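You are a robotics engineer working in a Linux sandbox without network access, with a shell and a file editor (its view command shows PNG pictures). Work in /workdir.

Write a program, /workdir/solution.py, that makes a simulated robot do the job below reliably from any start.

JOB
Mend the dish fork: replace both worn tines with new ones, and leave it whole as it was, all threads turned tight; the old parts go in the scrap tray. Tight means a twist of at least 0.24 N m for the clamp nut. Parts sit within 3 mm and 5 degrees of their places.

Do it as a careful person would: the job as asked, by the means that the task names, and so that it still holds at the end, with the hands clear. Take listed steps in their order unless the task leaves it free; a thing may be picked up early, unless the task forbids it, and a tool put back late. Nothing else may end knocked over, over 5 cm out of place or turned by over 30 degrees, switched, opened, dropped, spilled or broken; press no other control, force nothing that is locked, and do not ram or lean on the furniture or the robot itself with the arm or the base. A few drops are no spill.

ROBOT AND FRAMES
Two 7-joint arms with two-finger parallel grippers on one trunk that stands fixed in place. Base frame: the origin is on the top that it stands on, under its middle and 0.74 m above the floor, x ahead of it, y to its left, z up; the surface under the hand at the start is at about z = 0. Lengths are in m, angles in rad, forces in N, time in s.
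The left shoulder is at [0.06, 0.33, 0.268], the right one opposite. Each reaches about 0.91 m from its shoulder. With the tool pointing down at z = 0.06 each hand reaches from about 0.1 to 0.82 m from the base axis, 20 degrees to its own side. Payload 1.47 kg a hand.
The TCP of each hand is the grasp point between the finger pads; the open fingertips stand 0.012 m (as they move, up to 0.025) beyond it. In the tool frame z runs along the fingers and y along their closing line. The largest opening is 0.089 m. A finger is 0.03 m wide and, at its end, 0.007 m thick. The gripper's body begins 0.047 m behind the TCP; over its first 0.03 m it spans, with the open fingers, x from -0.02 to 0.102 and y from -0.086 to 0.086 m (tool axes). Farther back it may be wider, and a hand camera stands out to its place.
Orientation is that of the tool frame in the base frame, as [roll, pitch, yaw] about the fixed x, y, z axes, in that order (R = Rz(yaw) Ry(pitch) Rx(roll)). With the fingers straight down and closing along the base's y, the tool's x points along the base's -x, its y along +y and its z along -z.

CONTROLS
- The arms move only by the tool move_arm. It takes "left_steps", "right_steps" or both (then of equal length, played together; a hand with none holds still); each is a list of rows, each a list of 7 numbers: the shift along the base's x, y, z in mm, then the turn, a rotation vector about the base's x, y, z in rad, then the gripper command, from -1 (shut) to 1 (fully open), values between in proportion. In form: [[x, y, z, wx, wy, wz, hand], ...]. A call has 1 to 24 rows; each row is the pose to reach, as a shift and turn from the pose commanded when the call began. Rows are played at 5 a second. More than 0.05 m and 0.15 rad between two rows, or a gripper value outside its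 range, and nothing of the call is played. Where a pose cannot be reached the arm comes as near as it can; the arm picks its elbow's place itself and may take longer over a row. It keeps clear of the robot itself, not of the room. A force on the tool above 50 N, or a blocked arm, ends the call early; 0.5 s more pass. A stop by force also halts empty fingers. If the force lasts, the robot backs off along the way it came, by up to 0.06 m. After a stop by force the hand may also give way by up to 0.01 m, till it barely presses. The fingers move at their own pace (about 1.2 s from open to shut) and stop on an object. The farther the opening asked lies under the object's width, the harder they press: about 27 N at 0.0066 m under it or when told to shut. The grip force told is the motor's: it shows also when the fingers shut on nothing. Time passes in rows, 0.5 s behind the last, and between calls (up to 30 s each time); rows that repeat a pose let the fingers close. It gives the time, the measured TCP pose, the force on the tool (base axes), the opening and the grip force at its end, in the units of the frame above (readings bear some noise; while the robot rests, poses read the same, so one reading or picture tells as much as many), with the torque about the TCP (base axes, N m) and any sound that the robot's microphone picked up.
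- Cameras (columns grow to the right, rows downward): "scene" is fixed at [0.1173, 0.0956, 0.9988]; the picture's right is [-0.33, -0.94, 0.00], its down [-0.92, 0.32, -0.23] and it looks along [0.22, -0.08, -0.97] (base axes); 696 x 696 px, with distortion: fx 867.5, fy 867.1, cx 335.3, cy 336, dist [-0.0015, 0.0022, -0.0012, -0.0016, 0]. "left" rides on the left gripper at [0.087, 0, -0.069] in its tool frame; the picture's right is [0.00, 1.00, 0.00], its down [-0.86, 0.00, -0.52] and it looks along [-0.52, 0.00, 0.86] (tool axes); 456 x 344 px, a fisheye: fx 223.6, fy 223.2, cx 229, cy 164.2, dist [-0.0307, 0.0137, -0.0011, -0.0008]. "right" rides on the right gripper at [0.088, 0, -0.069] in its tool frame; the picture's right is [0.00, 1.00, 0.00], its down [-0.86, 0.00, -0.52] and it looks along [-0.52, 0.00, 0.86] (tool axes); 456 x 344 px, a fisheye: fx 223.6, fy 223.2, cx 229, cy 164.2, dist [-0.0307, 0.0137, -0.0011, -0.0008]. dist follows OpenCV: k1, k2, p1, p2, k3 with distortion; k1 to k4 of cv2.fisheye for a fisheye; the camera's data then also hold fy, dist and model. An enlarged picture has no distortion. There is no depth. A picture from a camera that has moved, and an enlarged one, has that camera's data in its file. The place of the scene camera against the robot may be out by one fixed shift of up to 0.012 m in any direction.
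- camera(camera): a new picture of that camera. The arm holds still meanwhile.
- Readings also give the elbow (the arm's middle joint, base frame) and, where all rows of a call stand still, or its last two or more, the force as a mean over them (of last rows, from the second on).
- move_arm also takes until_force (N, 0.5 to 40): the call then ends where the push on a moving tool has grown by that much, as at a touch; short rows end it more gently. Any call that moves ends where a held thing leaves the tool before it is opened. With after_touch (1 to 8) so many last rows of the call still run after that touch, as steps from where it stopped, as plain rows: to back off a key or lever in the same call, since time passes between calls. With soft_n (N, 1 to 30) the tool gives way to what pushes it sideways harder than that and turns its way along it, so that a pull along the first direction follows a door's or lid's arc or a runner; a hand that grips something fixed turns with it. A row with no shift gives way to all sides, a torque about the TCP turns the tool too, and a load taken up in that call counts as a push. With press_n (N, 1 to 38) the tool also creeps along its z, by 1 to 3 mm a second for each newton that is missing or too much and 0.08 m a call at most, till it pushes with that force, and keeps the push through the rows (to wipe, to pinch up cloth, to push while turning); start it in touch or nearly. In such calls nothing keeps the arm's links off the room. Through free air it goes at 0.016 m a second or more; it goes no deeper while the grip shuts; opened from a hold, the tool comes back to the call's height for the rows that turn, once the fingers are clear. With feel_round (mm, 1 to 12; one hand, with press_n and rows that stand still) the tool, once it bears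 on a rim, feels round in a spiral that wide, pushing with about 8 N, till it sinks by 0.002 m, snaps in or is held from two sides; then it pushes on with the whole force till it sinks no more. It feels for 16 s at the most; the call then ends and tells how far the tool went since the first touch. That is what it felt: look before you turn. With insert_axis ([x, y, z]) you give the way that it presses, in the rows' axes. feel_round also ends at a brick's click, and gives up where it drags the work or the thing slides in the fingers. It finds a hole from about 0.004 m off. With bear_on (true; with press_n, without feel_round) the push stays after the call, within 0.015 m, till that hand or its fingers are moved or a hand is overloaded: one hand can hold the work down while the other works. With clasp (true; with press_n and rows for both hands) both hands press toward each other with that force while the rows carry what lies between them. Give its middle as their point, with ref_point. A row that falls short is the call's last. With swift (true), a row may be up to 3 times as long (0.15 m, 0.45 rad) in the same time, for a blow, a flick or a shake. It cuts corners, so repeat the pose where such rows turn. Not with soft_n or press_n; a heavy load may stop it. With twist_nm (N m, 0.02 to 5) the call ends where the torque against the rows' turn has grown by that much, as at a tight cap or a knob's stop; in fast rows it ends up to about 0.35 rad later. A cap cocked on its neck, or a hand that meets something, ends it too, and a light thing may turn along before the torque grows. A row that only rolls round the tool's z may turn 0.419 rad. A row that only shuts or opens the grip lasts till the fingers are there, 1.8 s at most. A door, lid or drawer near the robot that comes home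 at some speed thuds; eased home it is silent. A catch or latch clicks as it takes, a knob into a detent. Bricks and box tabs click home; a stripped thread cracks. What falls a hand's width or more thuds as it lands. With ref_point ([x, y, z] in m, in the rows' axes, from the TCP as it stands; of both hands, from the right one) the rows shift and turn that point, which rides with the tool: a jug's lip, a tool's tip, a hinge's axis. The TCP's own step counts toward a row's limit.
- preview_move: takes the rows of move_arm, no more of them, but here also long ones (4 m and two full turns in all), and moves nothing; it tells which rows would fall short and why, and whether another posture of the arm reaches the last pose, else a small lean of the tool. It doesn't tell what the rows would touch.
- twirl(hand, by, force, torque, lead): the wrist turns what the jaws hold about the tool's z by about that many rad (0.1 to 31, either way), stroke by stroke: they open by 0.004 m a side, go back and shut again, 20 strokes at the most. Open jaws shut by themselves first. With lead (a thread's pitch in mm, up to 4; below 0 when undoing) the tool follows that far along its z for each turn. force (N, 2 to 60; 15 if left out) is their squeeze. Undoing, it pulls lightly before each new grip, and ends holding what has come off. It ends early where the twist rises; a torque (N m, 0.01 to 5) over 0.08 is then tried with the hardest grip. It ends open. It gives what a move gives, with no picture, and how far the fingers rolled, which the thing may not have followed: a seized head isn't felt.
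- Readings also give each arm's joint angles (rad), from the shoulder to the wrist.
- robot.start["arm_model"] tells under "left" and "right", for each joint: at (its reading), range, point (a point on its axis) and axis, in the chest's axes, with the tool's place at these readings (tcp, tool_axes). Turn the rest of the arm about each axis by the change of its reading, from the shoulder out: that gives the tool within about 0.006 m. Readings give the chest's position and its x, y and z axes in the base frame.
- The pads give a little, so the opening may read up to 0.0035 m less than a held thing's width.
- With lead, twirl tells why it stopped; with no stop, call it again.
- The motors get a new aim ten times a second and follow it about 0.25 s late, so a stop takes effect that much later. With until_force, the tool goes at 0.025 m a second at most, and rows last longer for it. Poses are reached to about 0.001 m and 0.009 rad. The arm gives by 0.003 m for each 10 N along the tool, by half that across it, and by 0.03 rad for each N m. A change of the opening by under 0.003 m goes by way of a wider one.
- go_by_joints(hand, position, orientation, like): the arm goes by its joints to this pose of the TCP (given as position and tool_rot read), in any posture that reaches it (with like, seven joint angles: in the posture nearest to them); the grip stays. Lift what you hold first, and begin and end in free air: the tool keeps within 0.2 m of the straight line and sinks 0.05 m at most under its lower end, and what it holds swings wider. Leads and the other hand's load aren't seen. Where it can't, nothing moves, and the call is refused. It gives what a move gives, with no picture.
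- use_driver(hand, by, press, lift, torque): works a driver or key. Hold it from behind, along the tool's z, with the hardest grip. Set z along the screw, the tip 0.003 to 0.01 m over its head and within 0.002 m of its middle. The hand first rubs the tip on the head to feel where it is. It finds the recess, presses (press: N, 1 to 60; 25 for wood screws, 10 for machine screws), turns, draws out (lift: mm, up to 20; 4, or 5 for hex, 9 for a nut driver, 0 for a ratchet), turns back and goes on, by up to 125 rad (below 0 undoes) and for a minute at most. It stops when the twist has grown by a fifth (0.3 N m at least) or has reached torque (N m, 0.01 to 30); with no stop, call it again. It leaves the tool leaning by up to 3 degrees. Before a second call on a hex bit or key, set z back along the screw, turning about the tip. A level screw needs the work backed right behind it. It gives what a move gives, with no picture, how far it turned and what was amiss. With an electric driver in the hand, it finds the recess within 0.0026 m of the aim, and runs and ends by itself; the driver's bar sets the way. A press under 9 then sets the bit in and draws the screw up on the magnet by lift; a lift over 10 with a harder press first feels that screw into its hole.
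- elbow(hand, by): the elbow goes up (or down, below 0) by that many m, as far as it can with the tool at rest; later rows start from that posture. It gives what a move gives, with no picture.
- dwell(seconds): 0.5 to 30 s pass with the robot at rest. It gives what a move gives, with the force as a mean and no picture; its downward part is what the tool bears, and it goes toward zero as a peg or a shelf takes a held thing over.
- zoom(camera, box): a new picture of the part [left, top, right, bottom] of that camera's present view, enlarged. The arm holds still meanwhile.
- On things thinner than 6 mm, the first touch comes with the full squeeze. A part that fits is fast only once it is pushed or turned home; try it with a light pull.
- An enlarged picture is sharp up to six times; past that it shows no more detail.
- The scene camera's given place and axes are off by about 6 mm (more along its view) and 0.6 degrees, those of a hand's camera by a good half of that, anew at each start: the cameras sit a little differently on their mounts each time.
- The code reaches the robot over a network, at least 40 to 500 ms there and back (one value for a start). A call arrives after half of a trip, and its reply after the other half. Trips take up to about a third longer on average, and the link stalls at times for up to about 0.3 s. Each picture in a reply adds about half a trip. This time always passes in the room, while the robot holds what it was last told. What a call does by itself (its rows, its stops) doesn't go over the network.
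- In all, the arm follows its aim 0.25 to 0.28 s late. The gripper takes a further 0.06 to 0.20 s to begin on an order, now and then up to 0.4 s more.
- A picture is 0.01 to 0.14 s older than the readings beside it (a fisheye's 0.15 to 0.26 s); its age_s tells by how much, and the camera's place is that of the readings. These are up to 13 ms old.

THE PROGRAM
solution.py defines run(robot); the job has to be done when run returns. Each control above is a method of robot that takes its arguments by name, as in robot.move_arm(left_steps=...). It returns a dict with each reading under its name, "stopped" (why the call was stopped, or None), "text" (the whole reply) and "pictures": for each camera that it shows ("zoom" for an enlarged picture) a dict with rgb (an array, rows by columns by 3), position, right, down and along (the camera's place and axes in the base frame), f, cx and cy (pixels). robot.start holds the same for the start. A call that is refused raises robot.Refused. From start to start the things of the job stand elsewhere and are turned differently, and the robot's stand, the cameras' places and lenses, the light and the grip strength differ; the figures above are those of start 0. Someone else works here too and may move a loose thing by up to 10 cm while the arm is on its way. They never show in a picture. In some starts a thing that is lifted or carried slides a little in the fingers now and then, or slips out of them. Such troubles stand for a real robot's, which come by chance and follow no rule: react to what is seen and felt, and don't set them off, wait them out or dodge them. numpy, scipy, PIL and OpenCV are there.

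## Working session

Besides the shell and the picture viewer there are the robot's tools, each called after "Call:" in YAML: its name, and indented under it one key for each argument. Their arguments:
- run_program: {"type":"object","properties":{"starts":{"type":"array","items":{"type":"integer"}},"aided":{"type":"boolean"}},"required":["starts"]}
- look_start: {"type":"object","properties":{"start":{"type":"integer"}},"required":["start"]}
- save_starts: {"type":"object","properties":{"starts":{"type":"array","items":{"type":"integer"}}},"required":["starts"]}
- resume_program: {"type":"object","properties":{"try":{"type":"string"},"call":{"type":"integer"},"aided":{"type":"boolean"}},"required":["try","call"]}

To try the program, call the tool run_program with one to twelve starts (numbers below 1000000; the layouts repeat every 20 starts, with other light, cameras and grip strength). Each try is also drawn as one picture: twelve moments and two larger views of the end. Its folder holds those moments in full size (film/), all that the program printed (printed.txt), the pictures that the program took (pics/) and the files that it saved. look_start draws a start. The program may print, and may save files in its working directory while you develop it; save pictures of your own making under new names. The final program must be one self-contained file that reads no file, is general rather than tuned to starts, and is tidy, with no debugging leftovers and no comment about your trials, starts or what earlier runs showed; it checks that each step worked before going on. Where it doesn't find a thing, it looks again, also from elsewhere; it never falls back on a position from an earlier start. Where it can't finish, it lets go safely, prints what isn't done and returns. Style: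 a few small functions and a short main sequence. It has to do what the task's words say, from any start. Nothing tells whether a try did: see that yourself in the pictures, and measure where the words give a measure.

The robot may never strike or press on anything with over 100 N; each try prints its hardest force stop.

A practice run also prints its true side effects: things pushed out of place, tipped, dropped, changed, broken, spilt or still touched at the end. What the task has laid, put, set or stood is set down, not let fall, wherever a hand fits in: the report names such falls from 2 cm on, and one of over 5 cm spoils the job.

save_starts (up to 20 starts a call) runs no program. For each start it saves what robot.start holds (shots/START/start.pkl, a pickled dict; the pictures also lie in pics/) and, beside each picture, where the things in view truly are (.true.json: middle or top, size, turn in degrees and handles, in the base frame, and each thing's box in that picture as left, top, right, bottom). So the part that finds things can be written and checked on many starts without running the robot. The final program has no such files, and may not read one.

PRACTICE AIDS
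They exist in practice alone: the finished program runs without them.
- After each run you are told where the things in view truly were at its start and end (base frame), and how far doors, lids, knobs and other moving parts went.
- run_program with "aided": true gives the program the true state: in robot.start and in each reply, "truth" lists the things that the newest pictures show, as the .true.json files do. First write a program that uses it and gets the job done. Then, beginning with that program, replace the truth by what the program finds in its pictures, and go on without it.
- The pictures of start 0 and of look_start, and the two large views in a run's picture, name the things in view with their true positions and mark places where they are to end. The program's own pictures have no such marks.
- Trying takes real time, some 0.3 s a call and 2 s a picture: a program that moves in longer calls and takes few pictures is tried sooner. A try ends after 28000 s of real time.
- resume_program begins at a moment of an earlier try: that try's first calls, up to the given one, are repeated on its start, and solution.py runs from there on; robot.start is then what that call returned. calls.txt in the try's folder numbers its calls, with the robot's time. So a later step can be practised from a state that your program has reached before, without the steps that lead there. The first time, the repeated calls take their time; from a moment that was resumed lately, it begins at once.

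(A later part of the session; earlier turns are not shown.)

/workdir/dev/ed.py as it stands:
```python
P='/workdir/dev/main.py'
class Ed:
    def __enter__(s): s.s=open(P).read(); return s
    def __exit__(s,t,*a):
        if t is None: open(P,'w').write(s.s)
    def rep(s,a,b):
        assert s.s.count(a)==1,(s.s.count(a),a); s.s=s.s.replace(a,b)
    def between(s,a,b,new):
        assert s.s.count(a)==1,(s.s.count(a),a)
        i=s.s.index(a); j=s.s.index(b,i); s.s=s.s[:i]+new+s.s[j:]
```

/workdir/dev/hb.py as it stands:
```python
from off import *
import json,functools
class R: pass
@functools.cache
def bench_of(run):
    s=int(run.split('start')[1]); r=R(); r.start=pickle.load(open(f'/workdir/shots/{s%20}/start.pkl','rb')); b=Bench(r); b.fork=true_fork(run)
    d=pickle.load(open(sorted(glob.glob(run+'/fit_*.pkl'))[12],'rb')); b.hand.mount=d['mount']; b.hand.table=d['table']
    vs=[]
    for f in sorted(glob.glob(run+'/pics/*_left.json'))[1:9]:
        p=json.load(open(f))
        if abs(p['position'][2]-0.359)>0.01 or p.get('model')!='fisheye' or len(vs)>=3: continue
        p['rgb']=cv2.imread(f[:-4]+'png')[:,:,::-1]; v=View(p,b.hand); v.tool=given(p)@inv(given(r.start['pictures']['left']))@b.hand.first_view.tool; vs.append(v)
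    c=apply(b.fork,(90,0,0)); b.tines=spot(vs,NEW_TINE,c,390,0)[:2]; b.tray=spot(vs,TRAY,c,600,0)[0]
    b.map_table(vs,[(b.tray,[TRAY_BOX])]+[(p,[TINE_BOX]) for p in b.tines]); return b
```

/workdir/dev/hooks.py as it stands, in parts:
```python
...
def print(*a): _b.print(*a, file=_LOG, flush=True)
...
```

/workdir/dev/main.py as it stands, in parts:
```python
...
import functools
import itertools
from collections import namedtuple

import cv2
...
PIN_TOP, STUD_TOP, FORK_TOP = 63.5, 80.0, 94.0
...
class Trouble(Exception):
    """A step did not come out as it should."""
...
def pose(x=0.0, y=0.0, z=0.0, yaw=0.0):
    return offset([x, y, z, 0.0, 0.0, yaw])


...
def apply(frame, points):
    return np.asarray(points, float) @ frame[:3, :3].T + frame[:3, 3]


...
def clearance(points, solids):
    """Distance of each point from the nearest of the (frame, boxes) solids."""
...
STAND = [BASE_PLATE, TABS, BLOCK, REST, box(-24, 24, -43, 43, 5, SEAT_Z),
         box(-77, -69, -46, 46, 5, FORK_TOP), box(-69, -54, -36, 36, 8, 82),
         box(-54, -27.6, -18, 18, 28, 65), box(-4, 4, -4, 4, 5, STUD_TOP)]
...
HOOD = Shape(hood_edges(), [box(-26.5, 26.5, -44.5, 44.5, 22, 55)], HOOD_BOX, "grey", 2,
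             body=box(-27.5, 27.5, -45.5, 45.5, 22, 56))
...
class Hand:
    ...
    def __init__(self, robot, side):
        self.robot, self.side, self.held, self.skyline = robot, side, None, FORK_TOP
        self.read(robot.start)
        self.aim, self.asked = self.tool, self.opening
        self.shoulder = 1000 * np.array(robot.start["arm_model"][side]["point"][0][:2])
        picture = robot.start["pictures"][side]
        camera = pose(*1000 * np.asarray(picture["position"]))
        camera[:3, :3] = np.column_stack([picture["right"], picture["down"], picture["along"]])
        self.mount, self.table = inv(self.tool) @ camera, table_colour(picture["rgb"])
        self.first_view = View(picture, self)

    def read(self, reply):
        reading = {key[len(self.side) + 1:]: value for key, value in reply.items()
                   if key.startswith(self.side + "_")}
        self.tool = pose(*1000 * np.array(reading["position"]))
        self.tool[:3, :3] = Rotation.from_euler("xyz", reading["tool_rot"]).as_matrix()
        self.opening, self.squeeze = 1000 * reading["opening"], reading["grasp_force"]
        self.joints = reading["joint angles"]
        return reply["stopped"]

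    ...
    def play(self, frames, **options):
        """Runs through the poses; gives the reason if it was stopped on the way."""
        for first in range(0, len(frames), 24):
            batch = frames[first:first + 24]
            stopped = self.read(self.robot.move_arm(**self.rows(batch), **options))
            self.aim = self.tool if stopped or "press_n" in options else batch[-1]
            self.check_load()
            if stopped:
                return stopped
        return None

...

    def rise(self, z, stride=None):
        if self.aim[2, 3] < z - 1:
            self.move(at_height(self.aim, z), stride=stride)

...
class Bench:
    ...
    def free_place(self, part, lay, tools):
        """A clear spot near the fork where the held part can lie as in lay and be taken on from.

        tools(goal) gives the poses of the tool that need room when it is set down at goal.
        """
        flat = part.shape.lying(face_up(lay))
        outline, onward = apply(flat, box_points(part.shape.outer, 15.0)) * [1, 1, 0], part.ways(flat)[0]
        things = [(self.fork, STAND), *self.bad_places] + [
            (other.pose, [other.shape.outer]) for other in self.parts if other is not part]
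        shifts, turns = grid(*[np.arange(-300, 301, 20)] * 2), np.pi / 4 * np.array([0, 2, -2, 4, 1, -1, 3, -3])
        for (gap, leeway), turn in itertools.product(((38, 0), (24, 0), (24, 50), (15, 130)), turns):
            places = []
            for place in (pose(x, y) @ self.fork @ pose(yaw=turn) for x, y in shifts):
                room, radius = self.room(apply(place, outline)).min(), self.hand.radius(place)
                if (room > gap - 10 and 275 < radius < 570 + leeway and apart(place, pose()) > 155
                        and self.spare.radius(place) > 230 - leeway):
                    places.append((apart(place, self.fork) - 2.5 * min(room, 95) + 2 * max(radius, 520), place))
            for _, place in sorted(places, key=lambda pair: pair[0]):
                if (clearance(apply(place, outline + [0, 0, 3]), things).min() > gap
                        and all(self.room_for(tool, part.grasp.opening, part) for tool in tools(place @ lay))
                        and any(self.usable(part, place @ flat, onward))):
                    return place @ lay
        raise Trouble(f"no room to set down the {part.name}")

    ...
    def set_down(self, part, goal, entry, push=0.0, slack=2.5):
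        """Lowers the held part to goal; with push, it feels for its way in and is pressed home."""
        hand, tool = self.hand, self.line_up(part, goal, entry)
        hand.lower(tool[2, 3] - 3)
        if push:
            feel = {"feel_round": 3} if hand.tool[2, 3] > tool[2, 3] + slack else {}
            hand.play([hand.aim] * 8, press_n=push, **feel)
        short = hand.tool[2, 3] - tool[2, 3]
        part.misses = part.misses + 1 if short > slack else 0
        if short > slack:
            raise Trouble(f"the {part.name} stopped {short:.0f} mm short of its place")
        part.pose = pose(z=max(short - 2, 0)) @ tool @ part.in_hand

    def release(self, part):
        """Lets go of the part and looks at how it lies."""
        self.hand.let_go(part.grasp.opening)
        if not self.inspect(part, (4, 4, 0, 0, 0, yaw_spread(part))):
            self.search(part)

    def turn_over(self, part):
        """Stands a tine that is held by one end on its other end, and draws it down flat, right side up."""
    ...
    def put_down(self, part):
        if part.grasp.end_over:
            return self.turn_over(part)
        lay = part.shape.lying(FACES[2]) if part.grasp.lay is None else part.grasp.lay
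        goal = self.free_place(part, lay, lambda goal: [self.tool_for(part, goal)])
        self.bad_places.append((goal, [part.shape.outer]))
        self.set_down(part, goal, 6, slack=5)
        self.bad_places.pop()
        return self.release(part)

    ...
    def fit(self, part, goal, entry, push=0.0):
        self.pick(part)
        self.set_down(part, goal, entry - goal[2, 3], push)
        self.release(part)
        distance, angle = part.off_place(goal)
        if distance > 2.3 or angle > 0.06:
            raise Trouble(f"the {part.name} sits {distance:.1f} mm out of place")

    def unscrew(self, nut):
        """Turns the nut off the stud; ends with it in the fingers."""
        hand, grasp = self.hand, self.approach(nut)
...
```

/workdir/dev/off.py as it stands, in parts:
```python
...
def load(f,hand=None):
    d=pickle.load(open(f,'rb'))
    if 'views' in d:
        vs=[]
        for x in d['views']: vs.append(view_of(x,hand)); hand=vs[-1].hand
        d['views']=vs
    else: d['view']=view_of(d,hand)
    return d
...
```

```bash
cd /workdir && sed -n '/^fit hood \[sim 834/,/TROUBLE 66/p' runs/024_start111/log.txt | cut -c1-250;  tail -n 32 runs/024_start107/log.txt | cut -c1-250
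```

```text
fit hood [sim 834 real 1318]
    #227 836s move l [ 295.6 -100.1  150. ] rot 0.001 -0.003 0.002 o 72.6 g 0 F [0.6, 0.7, -0.5] Tz 0.0 q [0.6, 0.2, 0.4, 2.1, -0.1, 0.9, 1.1] ez 0.55  
  fit 63 HOOD (296.1,-100.6,37.0 yaw 90.0 up [0. 0. 1.]) share 0.97 d [ 0.13 -0.67  0.   -0.    0.   -0.  ] cpu 0.3
close_on hood [sim 836 real 1323]
    #229 839s move l [ 296.  -100.5  108.7] rot 0.001 0.003 -0.005 o 72.6 g 0 F [0.5, 0.1, 0.6] Tz 0.04 q [0.7, 0.2, 0.4, 2.1, -0.1, 0.8, 1.2] ez 0.54  
    #230 840s move l [ 296.5 -100.9   90.2] rot 0.001 0.003 -0.005 o 72.6 g 0 F [-0.5, -0.5, 0.1] Tz -0.04 q [0.7, 0.3, 0.4, 2.1, -0.2, 0.8, 1.2] ez 0.53 {'until_force': 5} 
    #231 842s move l [296.2 -99.9  90.6] rot -0.002 0.003 -0.005 o 55.2 g 27 F [-1.6, 1.1, 1.0] Tz 0.01 q [0.7, 0.3, 0.4, 2.1, -0.2, 0.7, 1.2] ez 0.54  ['heard: snap']
    #232 845s move l [ 296.5 -101.   118.7] rot -0.002 0.003 -0.005 o 55.2 g 27 F [0.3, 0.0, -0.3] Tz 0.01 q [0.7, 0.2, 0.4, 2.1, -0.1, 0.8, 1.2] ez 0.54  ['heard: pop']
set_down hood [sim 845 real 1337]
    #233 846s move l [295.8 -98.3 160.8] rot 0.001 0.003 -0.005 o 55.2 g 27 F [-0.2, -0.2, -0.3] Tz 0.01 q [0.6, 0.2, 0.4, 2.1, -0.1, 0.9, 1.1] ez 0.55  
  fit 64 HOOD (295.2,-98.4,107.4 yaw 89.8 up [ 0. -0.  1.]) share 0.93 d [-0.47  0.47  0.19 -0.    0.   -0.17] cpu 0.3
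  fit 65 HOOD (295.2,-98.4,107.4 yaw 89.8 up [0. 0. 1.]) share 0.93 d [-0.52  0.49  0.17  0.04  0.04 -0.15] cpu 0.5
    #235 849s move l [ 296.7 -100.   141.8] rot -0.002 0.003 -0.005 o 55.2 g 27 F [1.2, -0.8, -0.7] Tz -0.03 q [0.6, 0.2, 0.4, 2.1, -0.1, 0.9, 1.1] ez 0.55  
    #236 855s move l [296.9 -99.6  94.3] rot 0.001 0.003 -0.005 o 55.2 g 27 F [0.3, -1.0, -0.2] Tz 0.02 q [0.7, 0.3, 0.4, 2.1, -0.2, 0.8, 1.2] ez 0.54 {'until_force': 4.0} 
    #237 857s move l [296.  -99.9  90.6] rot -0.002 0.003 -0.005 o 55.2 g 27 F [-0.8, -0.3, -3.2] Tz -0.01 q [0.7, 0.3, 0.4, 2.1, -0.2, 0.7, 1.2] ez 0.54 {'until_force': 4.0} ['heard: snap', 'stopped in row 4 (left hand): the force on the tool change
    #238 859s move l [ 296.1 -100.    90.5] rot 0.002 0.003 -0.004 o 55.2 g 28 F [-7.5, 13.4, 21.5] Tz 0.09 q [0.7, 0.3, 0.4, 2.1, -0.2, 0.8, 1.2] ez 0.54 {'press_n': 22} 
  down hood short 0.1
    #239 861s move l [ 296.4 -100.2   90.5] rot -0.002 0.002 -0.004 o 72.1 g 0 F [-0.1, 0.5, 0.1] Tz 0.03 q [0.7, 0.3, 0.4, 2.1, -0.2, 0.8, 1.2] ez 0.54  ['heard: pop']
    #240 863s move l [ 296.6 -101.   140.3] rot -0.002 0.002 -0.004 o 72.1 g 0 F [0.2, 0.5, -0.4] Tz 0.02 q [0.6, 0.2, 0.4, 2.1, -0.1, 0.9, 1.1] ez 0.55  
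    #241 865s move l [ 297.3 -101.2  130.7] rot -0.002 0.002 -0.005 o 72.1 g 0 F [-0.2, 0.2, -0.1] Tz 0.0 q [0.6, 0.2, 0.4, 2.1, -0.1, 0.9, 1.1] ez 0.54 {'until_force': 15} 
TROUBLE 66 the left hand did not arrive (None)
    #253 834s move l [296.2   0.4  92.2] rot 0.004 -0.005 -0.002 o 55.6 g 21 F [-0.2, 0.1, 0.4] Tz 0.0 q [0.5, 0.0, 0.4, 2.5, -0.0, 0.7, 1.0] ez 0.56 {'until_force': 4.0} 
    #254 836s move l [296.5  -0.1  90.8] rot 0.004 -0.002 -0.002 o 55.6 g 21 F [2.2, 1.0, -1.0] Tz 0.02 q [0.5, 0.0, 0.4, 2.5, -0.0, 0.7, 1.0] ez 0.56 {'until_force': 4.0} ['heard: snap', 'stopped in row 3 (left hand): the force on the tool changed '
    #255 838s move l [297.5  -0.2  85.3] rot 0.006 -0.004 0.002 o 55.6 g 21 F [-3.3, 11.9, 20.2] Tz -0.04 q [0.5, 0.0, 0.4, 2.5, -0.0, 0.6, 1.0] ez 0.56 {'press_n': 22} 
  down hood short -5.0
    #256 840s move l [297.3  -0.2  85.3] rot 0.006 -0.004 0.002 o 72.4 g 0 F [-0.3, -1.2, -0.5] Tz 0.01 q [0.5, 0.0, 0.4, 2.5, -0.0, 0.6, 1.0] ez 0.56  ['heard: pop']
    #257 842s move l [297.8  -2.6 139.4] rot 0.004 -0.004 0.002 o 72.4 g 0 F [0.5, -0.3, 0.0] Tz 0.01 q [0.5, -0.1, 0.4, 2.4, 0.0, 0.8, 0.9] ez 0.56  
    #258 843s move l [297.7  -4.1 132.1] rot 0.006 -0.004 0.002 o 72.4 g 0 F [-0.1, 0.8, 0.0] Tz 0.02 q [0.5, -0.1, 0.4, 2.4, 0.0, 0.8, 0.9] ez 0.57 {'until_force': 15} 
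TROUBLE 62 the left hand did not arrive (None)
    #261 846s move l [296.1  -4.4 162. ] rot 0.004 -0.004 0.002 o 72.4 g 0 F [1.0, -0.3, 0.1] Tz 0.0 q [0.5, -0.1, 0.4, 2.4, 0.1, 0.9, 0.9] ez 0.56 {'until_force': 15} 
fit hood [sim 846 real 1387]
    #262 847s move l [294.2   0.1 150. ] rot -0.002 0.002 0.002 o 72.4 g 0 F [-1.3, 0.8, -0.6] Tz -0.01 q [0.5, -0.1, 0.4, 2.4, 0.1, 0.8, 0.9] ez 0.56  
  fit 63 HOOD (295.8,-0.2,37.0 yaw 90.1 up [-0. -0.  1.]) share 0.99 d [-0.18 -0.15  0.   -0.    0.    0.06] cpu 0.4
close_on hood [sim 847 real 1392]
    #264 850s move l [294.2  -0.2 109.8] rot -0.002 0.002 0.002 o 72.4 g 0 F [-0.1, -0.1, -0.4] Tz 0.03 q [0.5, -0.0, 0.4, 2.4, 0.0, 0.7, 0.9] ez 0.56  
    #265 851s move l [295.7   0.2 109.6] rot -0.002 0.002 0.002 o 72.4 g 0 F [0.3, 0.2, -0.2] Tz 0.01 q [0.5, -0.0, 0.4, 2.4, 0.0, 0.7, 0.9] ez 0.56  
    #266 853s move l [295.3   0.1  89.7] rot -0.002 0.003 0.002 o 72.4 g 0 F [0.9, -0.6, 0.2] Tz -0.01 q [0.5, 0.0, 0.4, 2.5, -0.0, 0.7, 1.0] ez 0.56 {'until_force': 5} 
    #267 856s move l [295.4   0.   90. ] rot -0.002 0.002 0.002 o 55.2 g 21 F [-0.2, -0.6, 0.1] Tz 0.01 q [0.5, 0.0, 0.4, 2.5, -0.0, 0.7, 1.0] ez 0.56  
    #268 858s move l [296.4   0.1 117.2] rot -0.002 0.002 0.002 o 55.2 g 21 F [-0.2, 0.0, -1.0] Tz 0.03 q [0.5, -0.0, 0.4, 2.4, 0.0, 0.7, 0.9] ez 0.56  
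set_down hood [sim 858 real 1409]
    #269 860s move l [295.7   1.1 159.3] rot -0.002 0.002 0.002 o 55.2 g 21 F [0.3, 0.6, -0.1] Tz 0.02 q [0.5, -0.1, 0.4, 2.4, 0.1, 0.9, 0.9] ez 0.56  
  fit 64 HOOD (295.7,1.3,106.4 yaw 90.1 up [-0. -0.  1.]) share 0.94 d [-0.4   0.34  0.1  -0.   -0.   -0.04] cpu 0.3
  fit 65 HOOD (295.7,1.2,106.4 yaw 90.1 up [-0.  0.  1.]) share 0.93 d [-0.42  0.32  0.1  -0.01  0.06  0.01] cpu 0.5
    #271 862s move l [296.2  -0.1 139.3] rot -0.002 0.002 0.002 o 55.2 g 21 F [-0.4, 1.1, -0.4] Tz -0.06 q [0.5, -0.1, 0.4, 2.4, 0.1, 0.8, 0.9] ez 0.57  
    #272 868s move l [294.9  -0.6  95.5] rot -0.002 0.002 0.000 o 55.2 g 21 F [0.2, 1.0, -1.4] Tz 0.0 q [0.5, 0.0, 0.4, 2.5, -0.0, 0.7, 1.0] ez 0.56 {'until_force': 4.0} ['stopped in row 24 (left hand): the force on the tool changed']
    #273 870s move l [295.8  -0.   89.9] rot 0.000 0.005 0.000 o 55.2 g 21 F [-0.3, 0.4, 0.4] Tz 0.04 q [0.5, 0.0, 0.4, 2.5, -0.0, 0.7, 1.0] ez 0.56 {'press_n': 22, 'feel_round': 3} ['the left tool went since the first touch: [0.0004, 0.0006, -0.0009
  down hood short 0.0
    #274 872s move l [295.8  -0.   89.9] rot 0.000 0.005 0.000 o 72.1 g 0 F [0.6, 0.2, 0.1] Tz -0.02 q [0.5, 0.0, 0.4, 2.5, -0.0, 0.7, 1.0] ez 0.56  
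    #275 874s move l [295.9   0.2 150.7] rot 0.000 0.005 0.000 o 72.1 g 0 F [0.3, 0.2, 0.4] Tz 0.01 q [0.5, -0.1, 0.4, 2.4, 0.1, 0.9, 0.9] ez 0.56  
  fit 66 HOOD (295.7,0.3,37.0 yaw 90.0 up [-0.  0.  1.]) share 0.96 d [-0.31  0.37  0.   -0.   -0.   -0.08] cpu 0.3
OK hood 0.5 0.1
    #277 876s move l [295.2   2.6 287.8] rot 0.000 0.005 0.000 o 72.1 g 0 F [0.1, 0.6, -0.2] Tz -0.03 q [0.5, -0.3, 0.4, 2.1, 0.1, 1.3, 0.8] ez 0.56  
END sim 876 real 1445
```

```bash
cd /workdir && for s in 111 107 109 114; do grep -B1 -A3 "press_n': 8" runs/024_start$s/log.txt | sed -E 's/ rot .* o / o /; s/ q \[.*ez [0-9.]+//' | cut -c1-210; done; python - <<'EOF'
import pickle
d=pickle.load(open('/workdir/shots/0/start.pkl','rb')); print(list(d.keys()))
EOF
grep -h "twir" runs/024_start111/log.txt | sed -E 's/ rot .* o / o /; s/ q \[.*ez [0-9.]+//' | cut -c1-420
```

```text
    #176 568s move l [ 296.8 -100.3   75.2] o 75.9 g 28 F [-0.9, -0.1, 0.3] Tz -0.02 {'until_force': 4.0} ['stopped in row 15 (left hand): the force on the tool changed']
    #177 570s move l [ 296.9 -100.5   75.2] o 75.9 g 28 F [-2.3, 4.3, 8.9] Tz -0.05 {'press_n': 8} 
  down clamp plate short 0.1
    #178 572s move l [ 296.8 -100.4   75.2] o 88.6 g 0 F [0.3, -0.2, -0.6] Tz -0.02  
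    #179 575s move l [296.  -99.7 131.3] o 88.6 g 0 F [0.5, -0.1, -0.2] Tz 0.02  
--
    #194 601s move l [ 296.4 -100.7  106.4] o 30.6 g 28 F [-0.8, 1.1, 1.1] Tz -0.02 {'until_force': 4.0} ['stopped in row 5 (left hand): the force on the tool changed ']
    #195 619s move l [295.5 -99.1 101.3] o 30.6 g 28 F [-8.1, -2.6, 7.5] Tz -0.03 {'press_n': 8, 'feel_round': 3} ['the left tool went since the first touch: [-0.0004, 0.0008, -0.0003]']
  down nut short -1.7
    #196 685s twir l [ 297.  -100.4   98. ] o 46.9 g 0 F [-0.7, -0.7, 0.0] Tz 0.0 {'by': 30.787608005179976, 'lead': 1.25, 'torque': 0.36} ['fingers rolled: 18.5', 'strokes: 7']
    #197 749s twir l [ 296.8 -100.3   95.8] o 47.3 g 0 F [-0.5, 0.1, 0.7] Tz -0.03 {'by': 30.787608005179976, 'lead': 1.25, 'torque': 0.36} ['fingers rolled: 16.232', 'strokes: 6']
    #199 579s move l [295.6   1.3  75.9] o 76.1 g 21 F [0.7, -0.6, 0.3] Tz -0.03 {'until_force': 4.0} ['stopped in row 15 (left hand): the force on the tool changed']
    #200 582s move l [296.1   0.8  75.8] o 76.1 g 21 F [-1.5, 2.5, 7.0] Tz -0.02 {'press_n': 8} 
  down clamp plate short -0.0
    #201 584s move l [296.    0.9  75.8] o 88.7 g 0 F [0.0, 0.2, 0.2] Tz 0.01  
    #202 586s move l [296.4   2.7 131.7] o 88.7 g 0 F [0.1, -0.6, -0.6] Tz 0.0  
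--
    #226 623s move l [297.8  -2.1 107.6] o 30.7 g 21 F [-0.3, -0.4, -0.2] Tz 0.0 {'until_force': 4.0} ['stopped in row 4 (left hand): the force on the tool changed ']
    #227 629s move l [296.6  -0.5 101.9] o 30.7 g 21 F [0.7, 0.0, 0.5] Tz 0.0 {'press_n': 8, 'feel_round': 3} ['the left tool went since the first touch: [-0.0012, 0.0016, -0.0054]', 'stopped in row 8 (left han
  down nut short -1.6
    #228 695s twir l [296.1  -0.1  97. ] o 47.2 g 0 F [0.7, -0.1, -0.7] Tz -0.03 {'by': 30.787608005179976, 'lead': 1.25, 'torque': 0.36} ['fingers rolled: 18.85', 'strokes: 7']
    #229 759s twir l [295.7   0.4  93.9] o 47.2 g 0 F [-1.5, 0.1, 0.3] Tz 0.02 {'by': 30.787608005179976, 'lead': 1.25, 'torque': 0.36} ['fingers rolled: 15.708', 'strokes: 6']
    #209 574s move l [295.9 -49.4  75.2] o 75.8 g 28 F [0.6, -0.3, 0.6] Tz -0.01 {'until_force': 4.0} ['stopped in row 15 (left hand): the force on the tool changed']
    #210 576s move l [296.2 -49.5  75.1] o 75.8 g 28 F [-1.0, 0.1, 8.4] Tz -0.06 {'press_n': 8} 
  down clamp plate short 0.2
    #211 578s move l [296.1 -49.5  75.1] o 88.8 g 0 F [0.1, -0.1, 1.2] Tz 0.01  
    #212 580s move l [296.2 -48.5 130.2] o 88.8 g 0 F [0.4, -0.4, 0.1] Tz -0.04  
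--
    #229 608s move l [295.4 -48.8 101.7] o 30.6 g 28 F [1.1, -0.4, 0.1] Tz 0.0 {'until_force': 4.0} ['stopped in row 6 (left hand): the force on the tool changed ']
    #230 610s move l [295.4 -48.9 101.7] o 30.6 g 28 F [-1.2, 5.6, 8.0] Tz 0.0 {'press_n': 8} 
  down nut short -1.5
    #231 676s twir l [295.9 -50.3  99.6] o 46.0 g 0 F [-0.4, 0.4, -0.6] Tz -0.01 {'by': 30.787608005179976, 'lead': 1.25, 'torque': 0.36} ['fingers rolled: 18.5', 'strokes: 7']
    #232 740s twir l [296.  -50.4  98. ] o 47.4 g 0 F [-0.4, 0.6, -0.8] Tz -0.02 {'by': 30.787608005179976, 'lead': 1.25, 'torque': 0.36} ['fingers rolled: 16.232', 'strokes: 6']
    #210 563s move l [296.2  99.4  76.7] o 75.9 g 25 F [-0.7, -0.3, 0.5] Tz 0.01 {'until_force': 4.0} ['stopped in row 15 (left hand): the force on the tool changed']
    #211 565s move l [296.6  98.9  76.5] o 75.9 g 25 F [-0.5, 1.5, 6.4] Tz 0.01 {'press_n': 8} 
  down clamp plate short -0.0
    #212 568s move l [296.5  98.9  76.6] o 88.9 g 0 F [0.4, 0.5, 0.1] Tz -0.01  
    #213 570s move l [295.4 100.3 133.4] o 88.9 g 0 F [-0.6, 0.2, 0.9] Tz 0.02  
--
    #232 602s move l [296.6  99.7 101.9] o 30.9 g 25 F [0.4, -0.4, 0.7] Tz 0.01 {'until_force': 4.0} ['stopped in row 6 (left hand): the force on the tool changed ']
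    #233 604s move l [296.7  99.7 101.9] o 30.9 g 25 F [-7.0, 2.1, 8.5] Tz -0.03 {'press_n': 8} 
  down nut short -1.4
    #234 670s twir l [296.5  99.5  98.4] o 46.9 g 0 F [-0.5, 0.7, 0.0] Tz 0.0 {'by': 30.787608005179976, 'lead': 1.25, 'torque': 0.36} ['fingers rolled: 19.373', 'strokes: 7']
    #235 736s twir l [296.1  99.8  95.3] o 47.3 g 0 F [0.0, 0.4, 0.0] Tz 0.0 {'by': 30.787608005179976, 'lead': 1.25, 'torque': 0.36} ['fingers rolled: 15.708', 'strokes: 6']
['stopped', 'text', 't', 'left_position', 'left_tool_rot', 'left_contact_force', 'left_torque', 'left_opening', 'left_grasp_force', 'left_joint angles', 'left_elbow', 'right_position', 'right_tool_rot', 'right_contact_force', 'right_torque', 'right_opening', 'right_grasp_force', 'right_joint angles', 'right_elbow', 'chest position', 'chest axes', 'pictures', 'arm_model']
    #48 187s twir l [ 295.7 -100.    98.1] o 47.4 g 0 F [-0.2, -0.3, -0.7] Tz 0.02 {'by': -30.787608005179976, 'lead': -1.25, 'torque': 1.0} ['fingers rolled: -16.232', 'strokes: 6']
    #49 249s twir l [296.1 -99.6  99.8] o 47.4 g 0 F [0.7, 0.1, -0.2] Tz 0.02 {'by': -30.787608005179976, 'lead': -1.25} ['fingers rolled: -12.392', 'strokes: 5']
    #50 309s twir l [295.9 -99.6 106.6] o 31.3 g 28 F [1.1, 0.6, -0.5] Tz 0.04 {'by': -30.787608005179976, 'lead': -1.25} ['fingers rolled: -12.217', 'strokes: 5', 'stopped: it has come off its thread and is still held']
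    #196 685s twir l [ 297.  -100.4   98. ] o 46.9 g 0 F [-0.7, -0.7, 0.0] Tz 0.0 {'by': 30.787608005179976, 'lead': 1.25, 'torque': 0.36} ['fingers rolled: 18.5', 'strokes: 7']
    #197 749s twir l [ 296.8 -100.3   95.8] o 47.3 g 0 F [-0.5, 0.1, 0.7] Tz -0.03 {'by': 30.787608005179976, 'lead': 1.25, 'torque': 0.36} ['fingers rolled: 16.232', 'strokes: 6']
    #198 784s twir l [296.4 -99.8  95.1] o 47.3 g 0 F [-0.1, 0.6, -0.3] Tz -0.01 {'by': 30.787608005179976, 'lead': 1.25, 'torque': 0.36} ['fingers rolled: 3.63', 'strokes: 4', 'stopped: the twist at the wrist rose to the torque asked for']
```

```bash
cd /workdir && for d in runs/01[24689]_*; do s=$(grep -o "heard: [a-z ,]*" $d/log.txt 2>/dev/null | sed 's/heard: //' | tr '\n' ',' ); echo -n "$(basename $d): $s  "; done; echo; grep -h "press_n': 22" runs/01[246789]_*/log.txt | sed -E 's/ rot .* o / o /; s/ q \[.*ez [0-9.]+//; s/the left tool went since the first touch//' | cut -c1-250 | head -30; grep -h "TROUBLE" -B6 runs/024_start118/log.txt | sed -n 1,8p | cut -c1-200
```

```text
012_start0:   012_start14:   012_start8:   014_start1: pop,  014_start10: pop,snap,  014_start14: pop,snap,  014_start16: pop,  014_start17: pop,snap,  014_start2: pop,  014_start3: pop,  014_start4: pop,thud,  014_start5: pop,thud,  014_start6: pop,  014_start7:   014_start9: pop,  016_start4:   016_start6:   016_start7:   018_start0: pop,thud,  018_start14: pop,thud,thud,  018_start2: pop,thud,thud,thud,  018_start3: pop,thud,thud,thud,  018_start5: pop,thud,thud,  018_start7: pop,  018_start8: pop,thud,  018_start9: pop,thud,thud,thud,  019_start0: pop,  019_start10: pop,thud,thud,  019_start13: pop,  019_start14: pop,  019_start16: pop,thud,thud,thud,  019_start2: pop,thud,thud,thud,  019_start3: pop,thud,  019_start5: pop,thud,  019_start6: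 pop,thud,  019_start7: pop,thud,  019_start8: pop,  019_start9: pop,thud,  
    #250 780s move l [298.9 100.1  89.3] o 55.0 g 28 F [-1.0, 0.3, -0.2] Tz -0.01 {'press_n': 22, 'feel_round': 3} [': [0.002, 0.0, -0.0015]', 'stopped in row 2 (left hand): it sank and bears again, or is held from two sides; the commanded pose is no
    #251 827s move l [ 295.7 -100.    88.2] o 55.2 g 22 F [-0.3, 0.1, 0.3] Tz -0.01 {'press_n': 22, 'feel_round': 3} [': [0.0, 0.0, -0.0014]', 'stopped in row 2 (left hand): it sank and bears again, or is held from two sides; the commanded pose is no
    #96 354s move l [447.4 247.  141.3] rot -0.001 0.002 -0.007 o 20.1 g 23 F [0.0, -0.2, 0.7] Tz 0.01 q [0.7, -0.1, -0.5, 2.4, -0.1, 0.8, 0.3] ez 0.57  
  fit 27 TRAY (425.1,284.1,0.0 yaw 179.3 up [0. 0. 1.]) share 0.47 d [-2.64 14.96  0.    0.    0.   -0.69] cpu 0.5
    #98 359s move l [400.  159.6 290.1] rot 0.002 0.000 -1.733 o 20.1 g 23 F [0.5, 0.6, -1.0] Tz -0.01 q [1.0, -0.4, -0.5, 2.2, -0.2, 1.3, -1.1] ez 0.56  
    #99 360s elbo l [400.1 159.7 289.8] rot 0.002 0.000 -1.731 o 20.1 g 23 F [0.3, -0.1, -0.1] Tz 0.0 q [0.6, -0.3, -0.1, 2.2, -0.0, 1.3, -1.2] ez 0.56 {'by': 0.3} ['left hand out of reach, approached
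    #101 364s move l [420.5 259.1 290.4] rot 0.004 0.004 -0.168 o 20.1 g 23 F [-1.1, -0.1, -0.4] Tz 0.02 q [0.2, -0.4, -0.0, 2.2, -0.0, 1.3, 0.0] ez 0.56  
  spot TRAY ['(430.7,290.1,0.0 yaw 1.7 up [0. 0. 1.])']
TROUBLE 28 the scrap tray is not where it was seen
--
```

```bash
cd /workdir/dev && python - <<'EOF'
from ed import Ed
with Ed() as e:
    e.rep("import itertools\n","import itertools\nimport re\n")
    e.rep('''        self.robot, self.side, self.held, self.skyline = robot, side, None, FORK_TOP
''','''        self.robot, self.side, self.held, self.skyline, self.snapped = robot, side, None, FORK_TOP, True
''')
    e.rep('''        self.joints = reading["joint angles"]
''','''        self.joints, self.force = reading["joint angles"], reading["contact_force"]
        for sound in re.findall(r"\\b(snap|pop)\\b", reply["text"].partition("heard:")[2]):
            self.snapped = sound == "snap"
''')
    e.rep('''self.aim = self.tool if stopped or "press_n" in options else batch[-1]''','''self.aim = self.tool if stopped else batch[-1]''')
    e.rep('''    def rise(self, z, stride=None):''','''    def press_home(self, force):
        """Feels for the way in and pushes; then takes off what is left of the push."""
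        self.play([self.aim] * 8, press_n=force, feel_round=3)
        self.play([pose(z=0.45 * self.force[2]) @ self.aim] * 2)
        self.aim = self.tool

    def rise(self, z, stride=None):''')
    e.rep('''        if push:
            feel = {"feel_round": 3} if hand.tool[2, 3] > tool[2, 3] + slack else {}
            hand.play([hand.aim] * 8, press_n=push, **feel)
''','''        if push and (hand.tool[2, 3] > tool[2, 3] + slack or part.shape is HOOD and not hand.snapped):
            hand.press_home(push)
''')
    e.rep('''            raise Trouble(f"the {part.name} sits {distance:.1f} mm out of place")
''','''            raise Trouble(f"the {part.name} sits {distance:.1f} mm out of place")
        if part.shape is HOOD and not self.hand.snapped:
            raise Trouble("the hood has not snapped on")
''')
    e.rep('''        things = [(self.fork, STAND), *self.bad_places] + [''','''        column = np.vstack([outline + [0, 0, z] for z in (3, 30, 55)])
        things = [(self.fork, STAND), *self.bad_places] + [''')
    e.rep("clearance(apply(place, outline + [0, 0, 3]), things)","clearance(apply(place, column), things)")
    e.rep('''        self.bad_places.pop()
        return self.release(part)''','''        self.bad_places.pop()
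        self.release(part)''')
    e.rep('''        if part.grasp.end_over:
            return self.turn_over(part)
''','''        if part.grasp.end_over:
            self.turn_over(part)
            return
''')
EOF
ls ../runs | grep -c . ; (OMP_NUM_THREADS=1 timeout 500 python mc.py 0 024_start106 024_start110 024_start113 024_start102 024_start107 024_start109 > /tmp/a0.txt 2>&1 & OMP_NUM_THREADS=1 timeout 500 python mc.py 0 024_start111 024_start112 024_start114 024_start115 024_start118 024_start119 019_start0 019_start3 019_start5 019_start8 019_start16 > /tmp/a1.txt 2>&1; wait); cat /tmp/a0.txt /tmp/a1.txt
```

```text
82
024_start106 [([156.0, -80.0], 421), ([176.0, 20.0], 331), ([156.0, -160.0], 499)] 11s
024_start110 [([156.0, -120.0], 460), ([196.0, -20.0], 375), ([476.0, 180.0], 442)] 19s
024_start113 [([236.0, -180.0], 540), ([176.0, 0.0], 350), ([136.0, -80.0], 417)] 2s
024_start102 [([156.0, -80.0], 421), ([416.0, -40.0], 513), ([156.0, 20.0], 325)] 2s
024_start107 [([236.0, -180.0], 540), ([436.0, -20.0], 514), ([416.0, -100.0], 558)] 7s
024_start109 [([436.0, -30.0], 521), ([176.0, -50.0], 397), ([436.0, 70.0], 457)] 2s
[]
024_start111 [([156.0, -80.0], 421), ([176.0, 20.0], 331), ([296.0, 160.0], 291)] 7s
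024_start112 [([156.0, -80.0], 421), ([176.0, 20.0], 331), ([156.0, -160.0], 499)] 10s
024_start114 [([296.0, -80.0], 473), ([416.0, -20.0], 499), ([336.0, 360.0], 278)] 2s
024_start115 [([156.0, -80.0], 421), ([176.0, 20.0], 331), ([296.0, 160.0], 291)] 2s
024_start118 [([156.0, -80.0], 421), ([176.0, 20.0], 331), ([296.0, 160.0], 291)] 2s
024_start119 [([156.0, -80.0], 421), ([176.0, 20.0], 331), ([436.0, 200.0], 398)] 5s
019_start0 [([156.0, -80.0], 421), ([176.0, 20.0], 331), ([496.0, 40.0], 524)] 7s
019_start3 [([156.0, -80.0], 421), ([176.0, 20.0], 331), ([296.0, 180.0], 280)] 4s
019_start5 [([296.0, -80.0], 473), ([176.0, -20.0], 369), ([156.0, -120.0], 460)] 1s
019_start8 [([296.0, 20.0], 390), ([176.0, 80.0], 276), ([336.0, 460.0], 305)] 2s
019_start16 [([296.0, -80.0], 473), ([176.0, -20.0], 369), ([156.0, -120.0], 460)] 2s
[]
```

```bash
cd /workdir && cat dev/main.py dev/hooks.py > solution.py && python -c "import ast;ast.parse(open('solution.py').read())"
```

```text
(no output)
```

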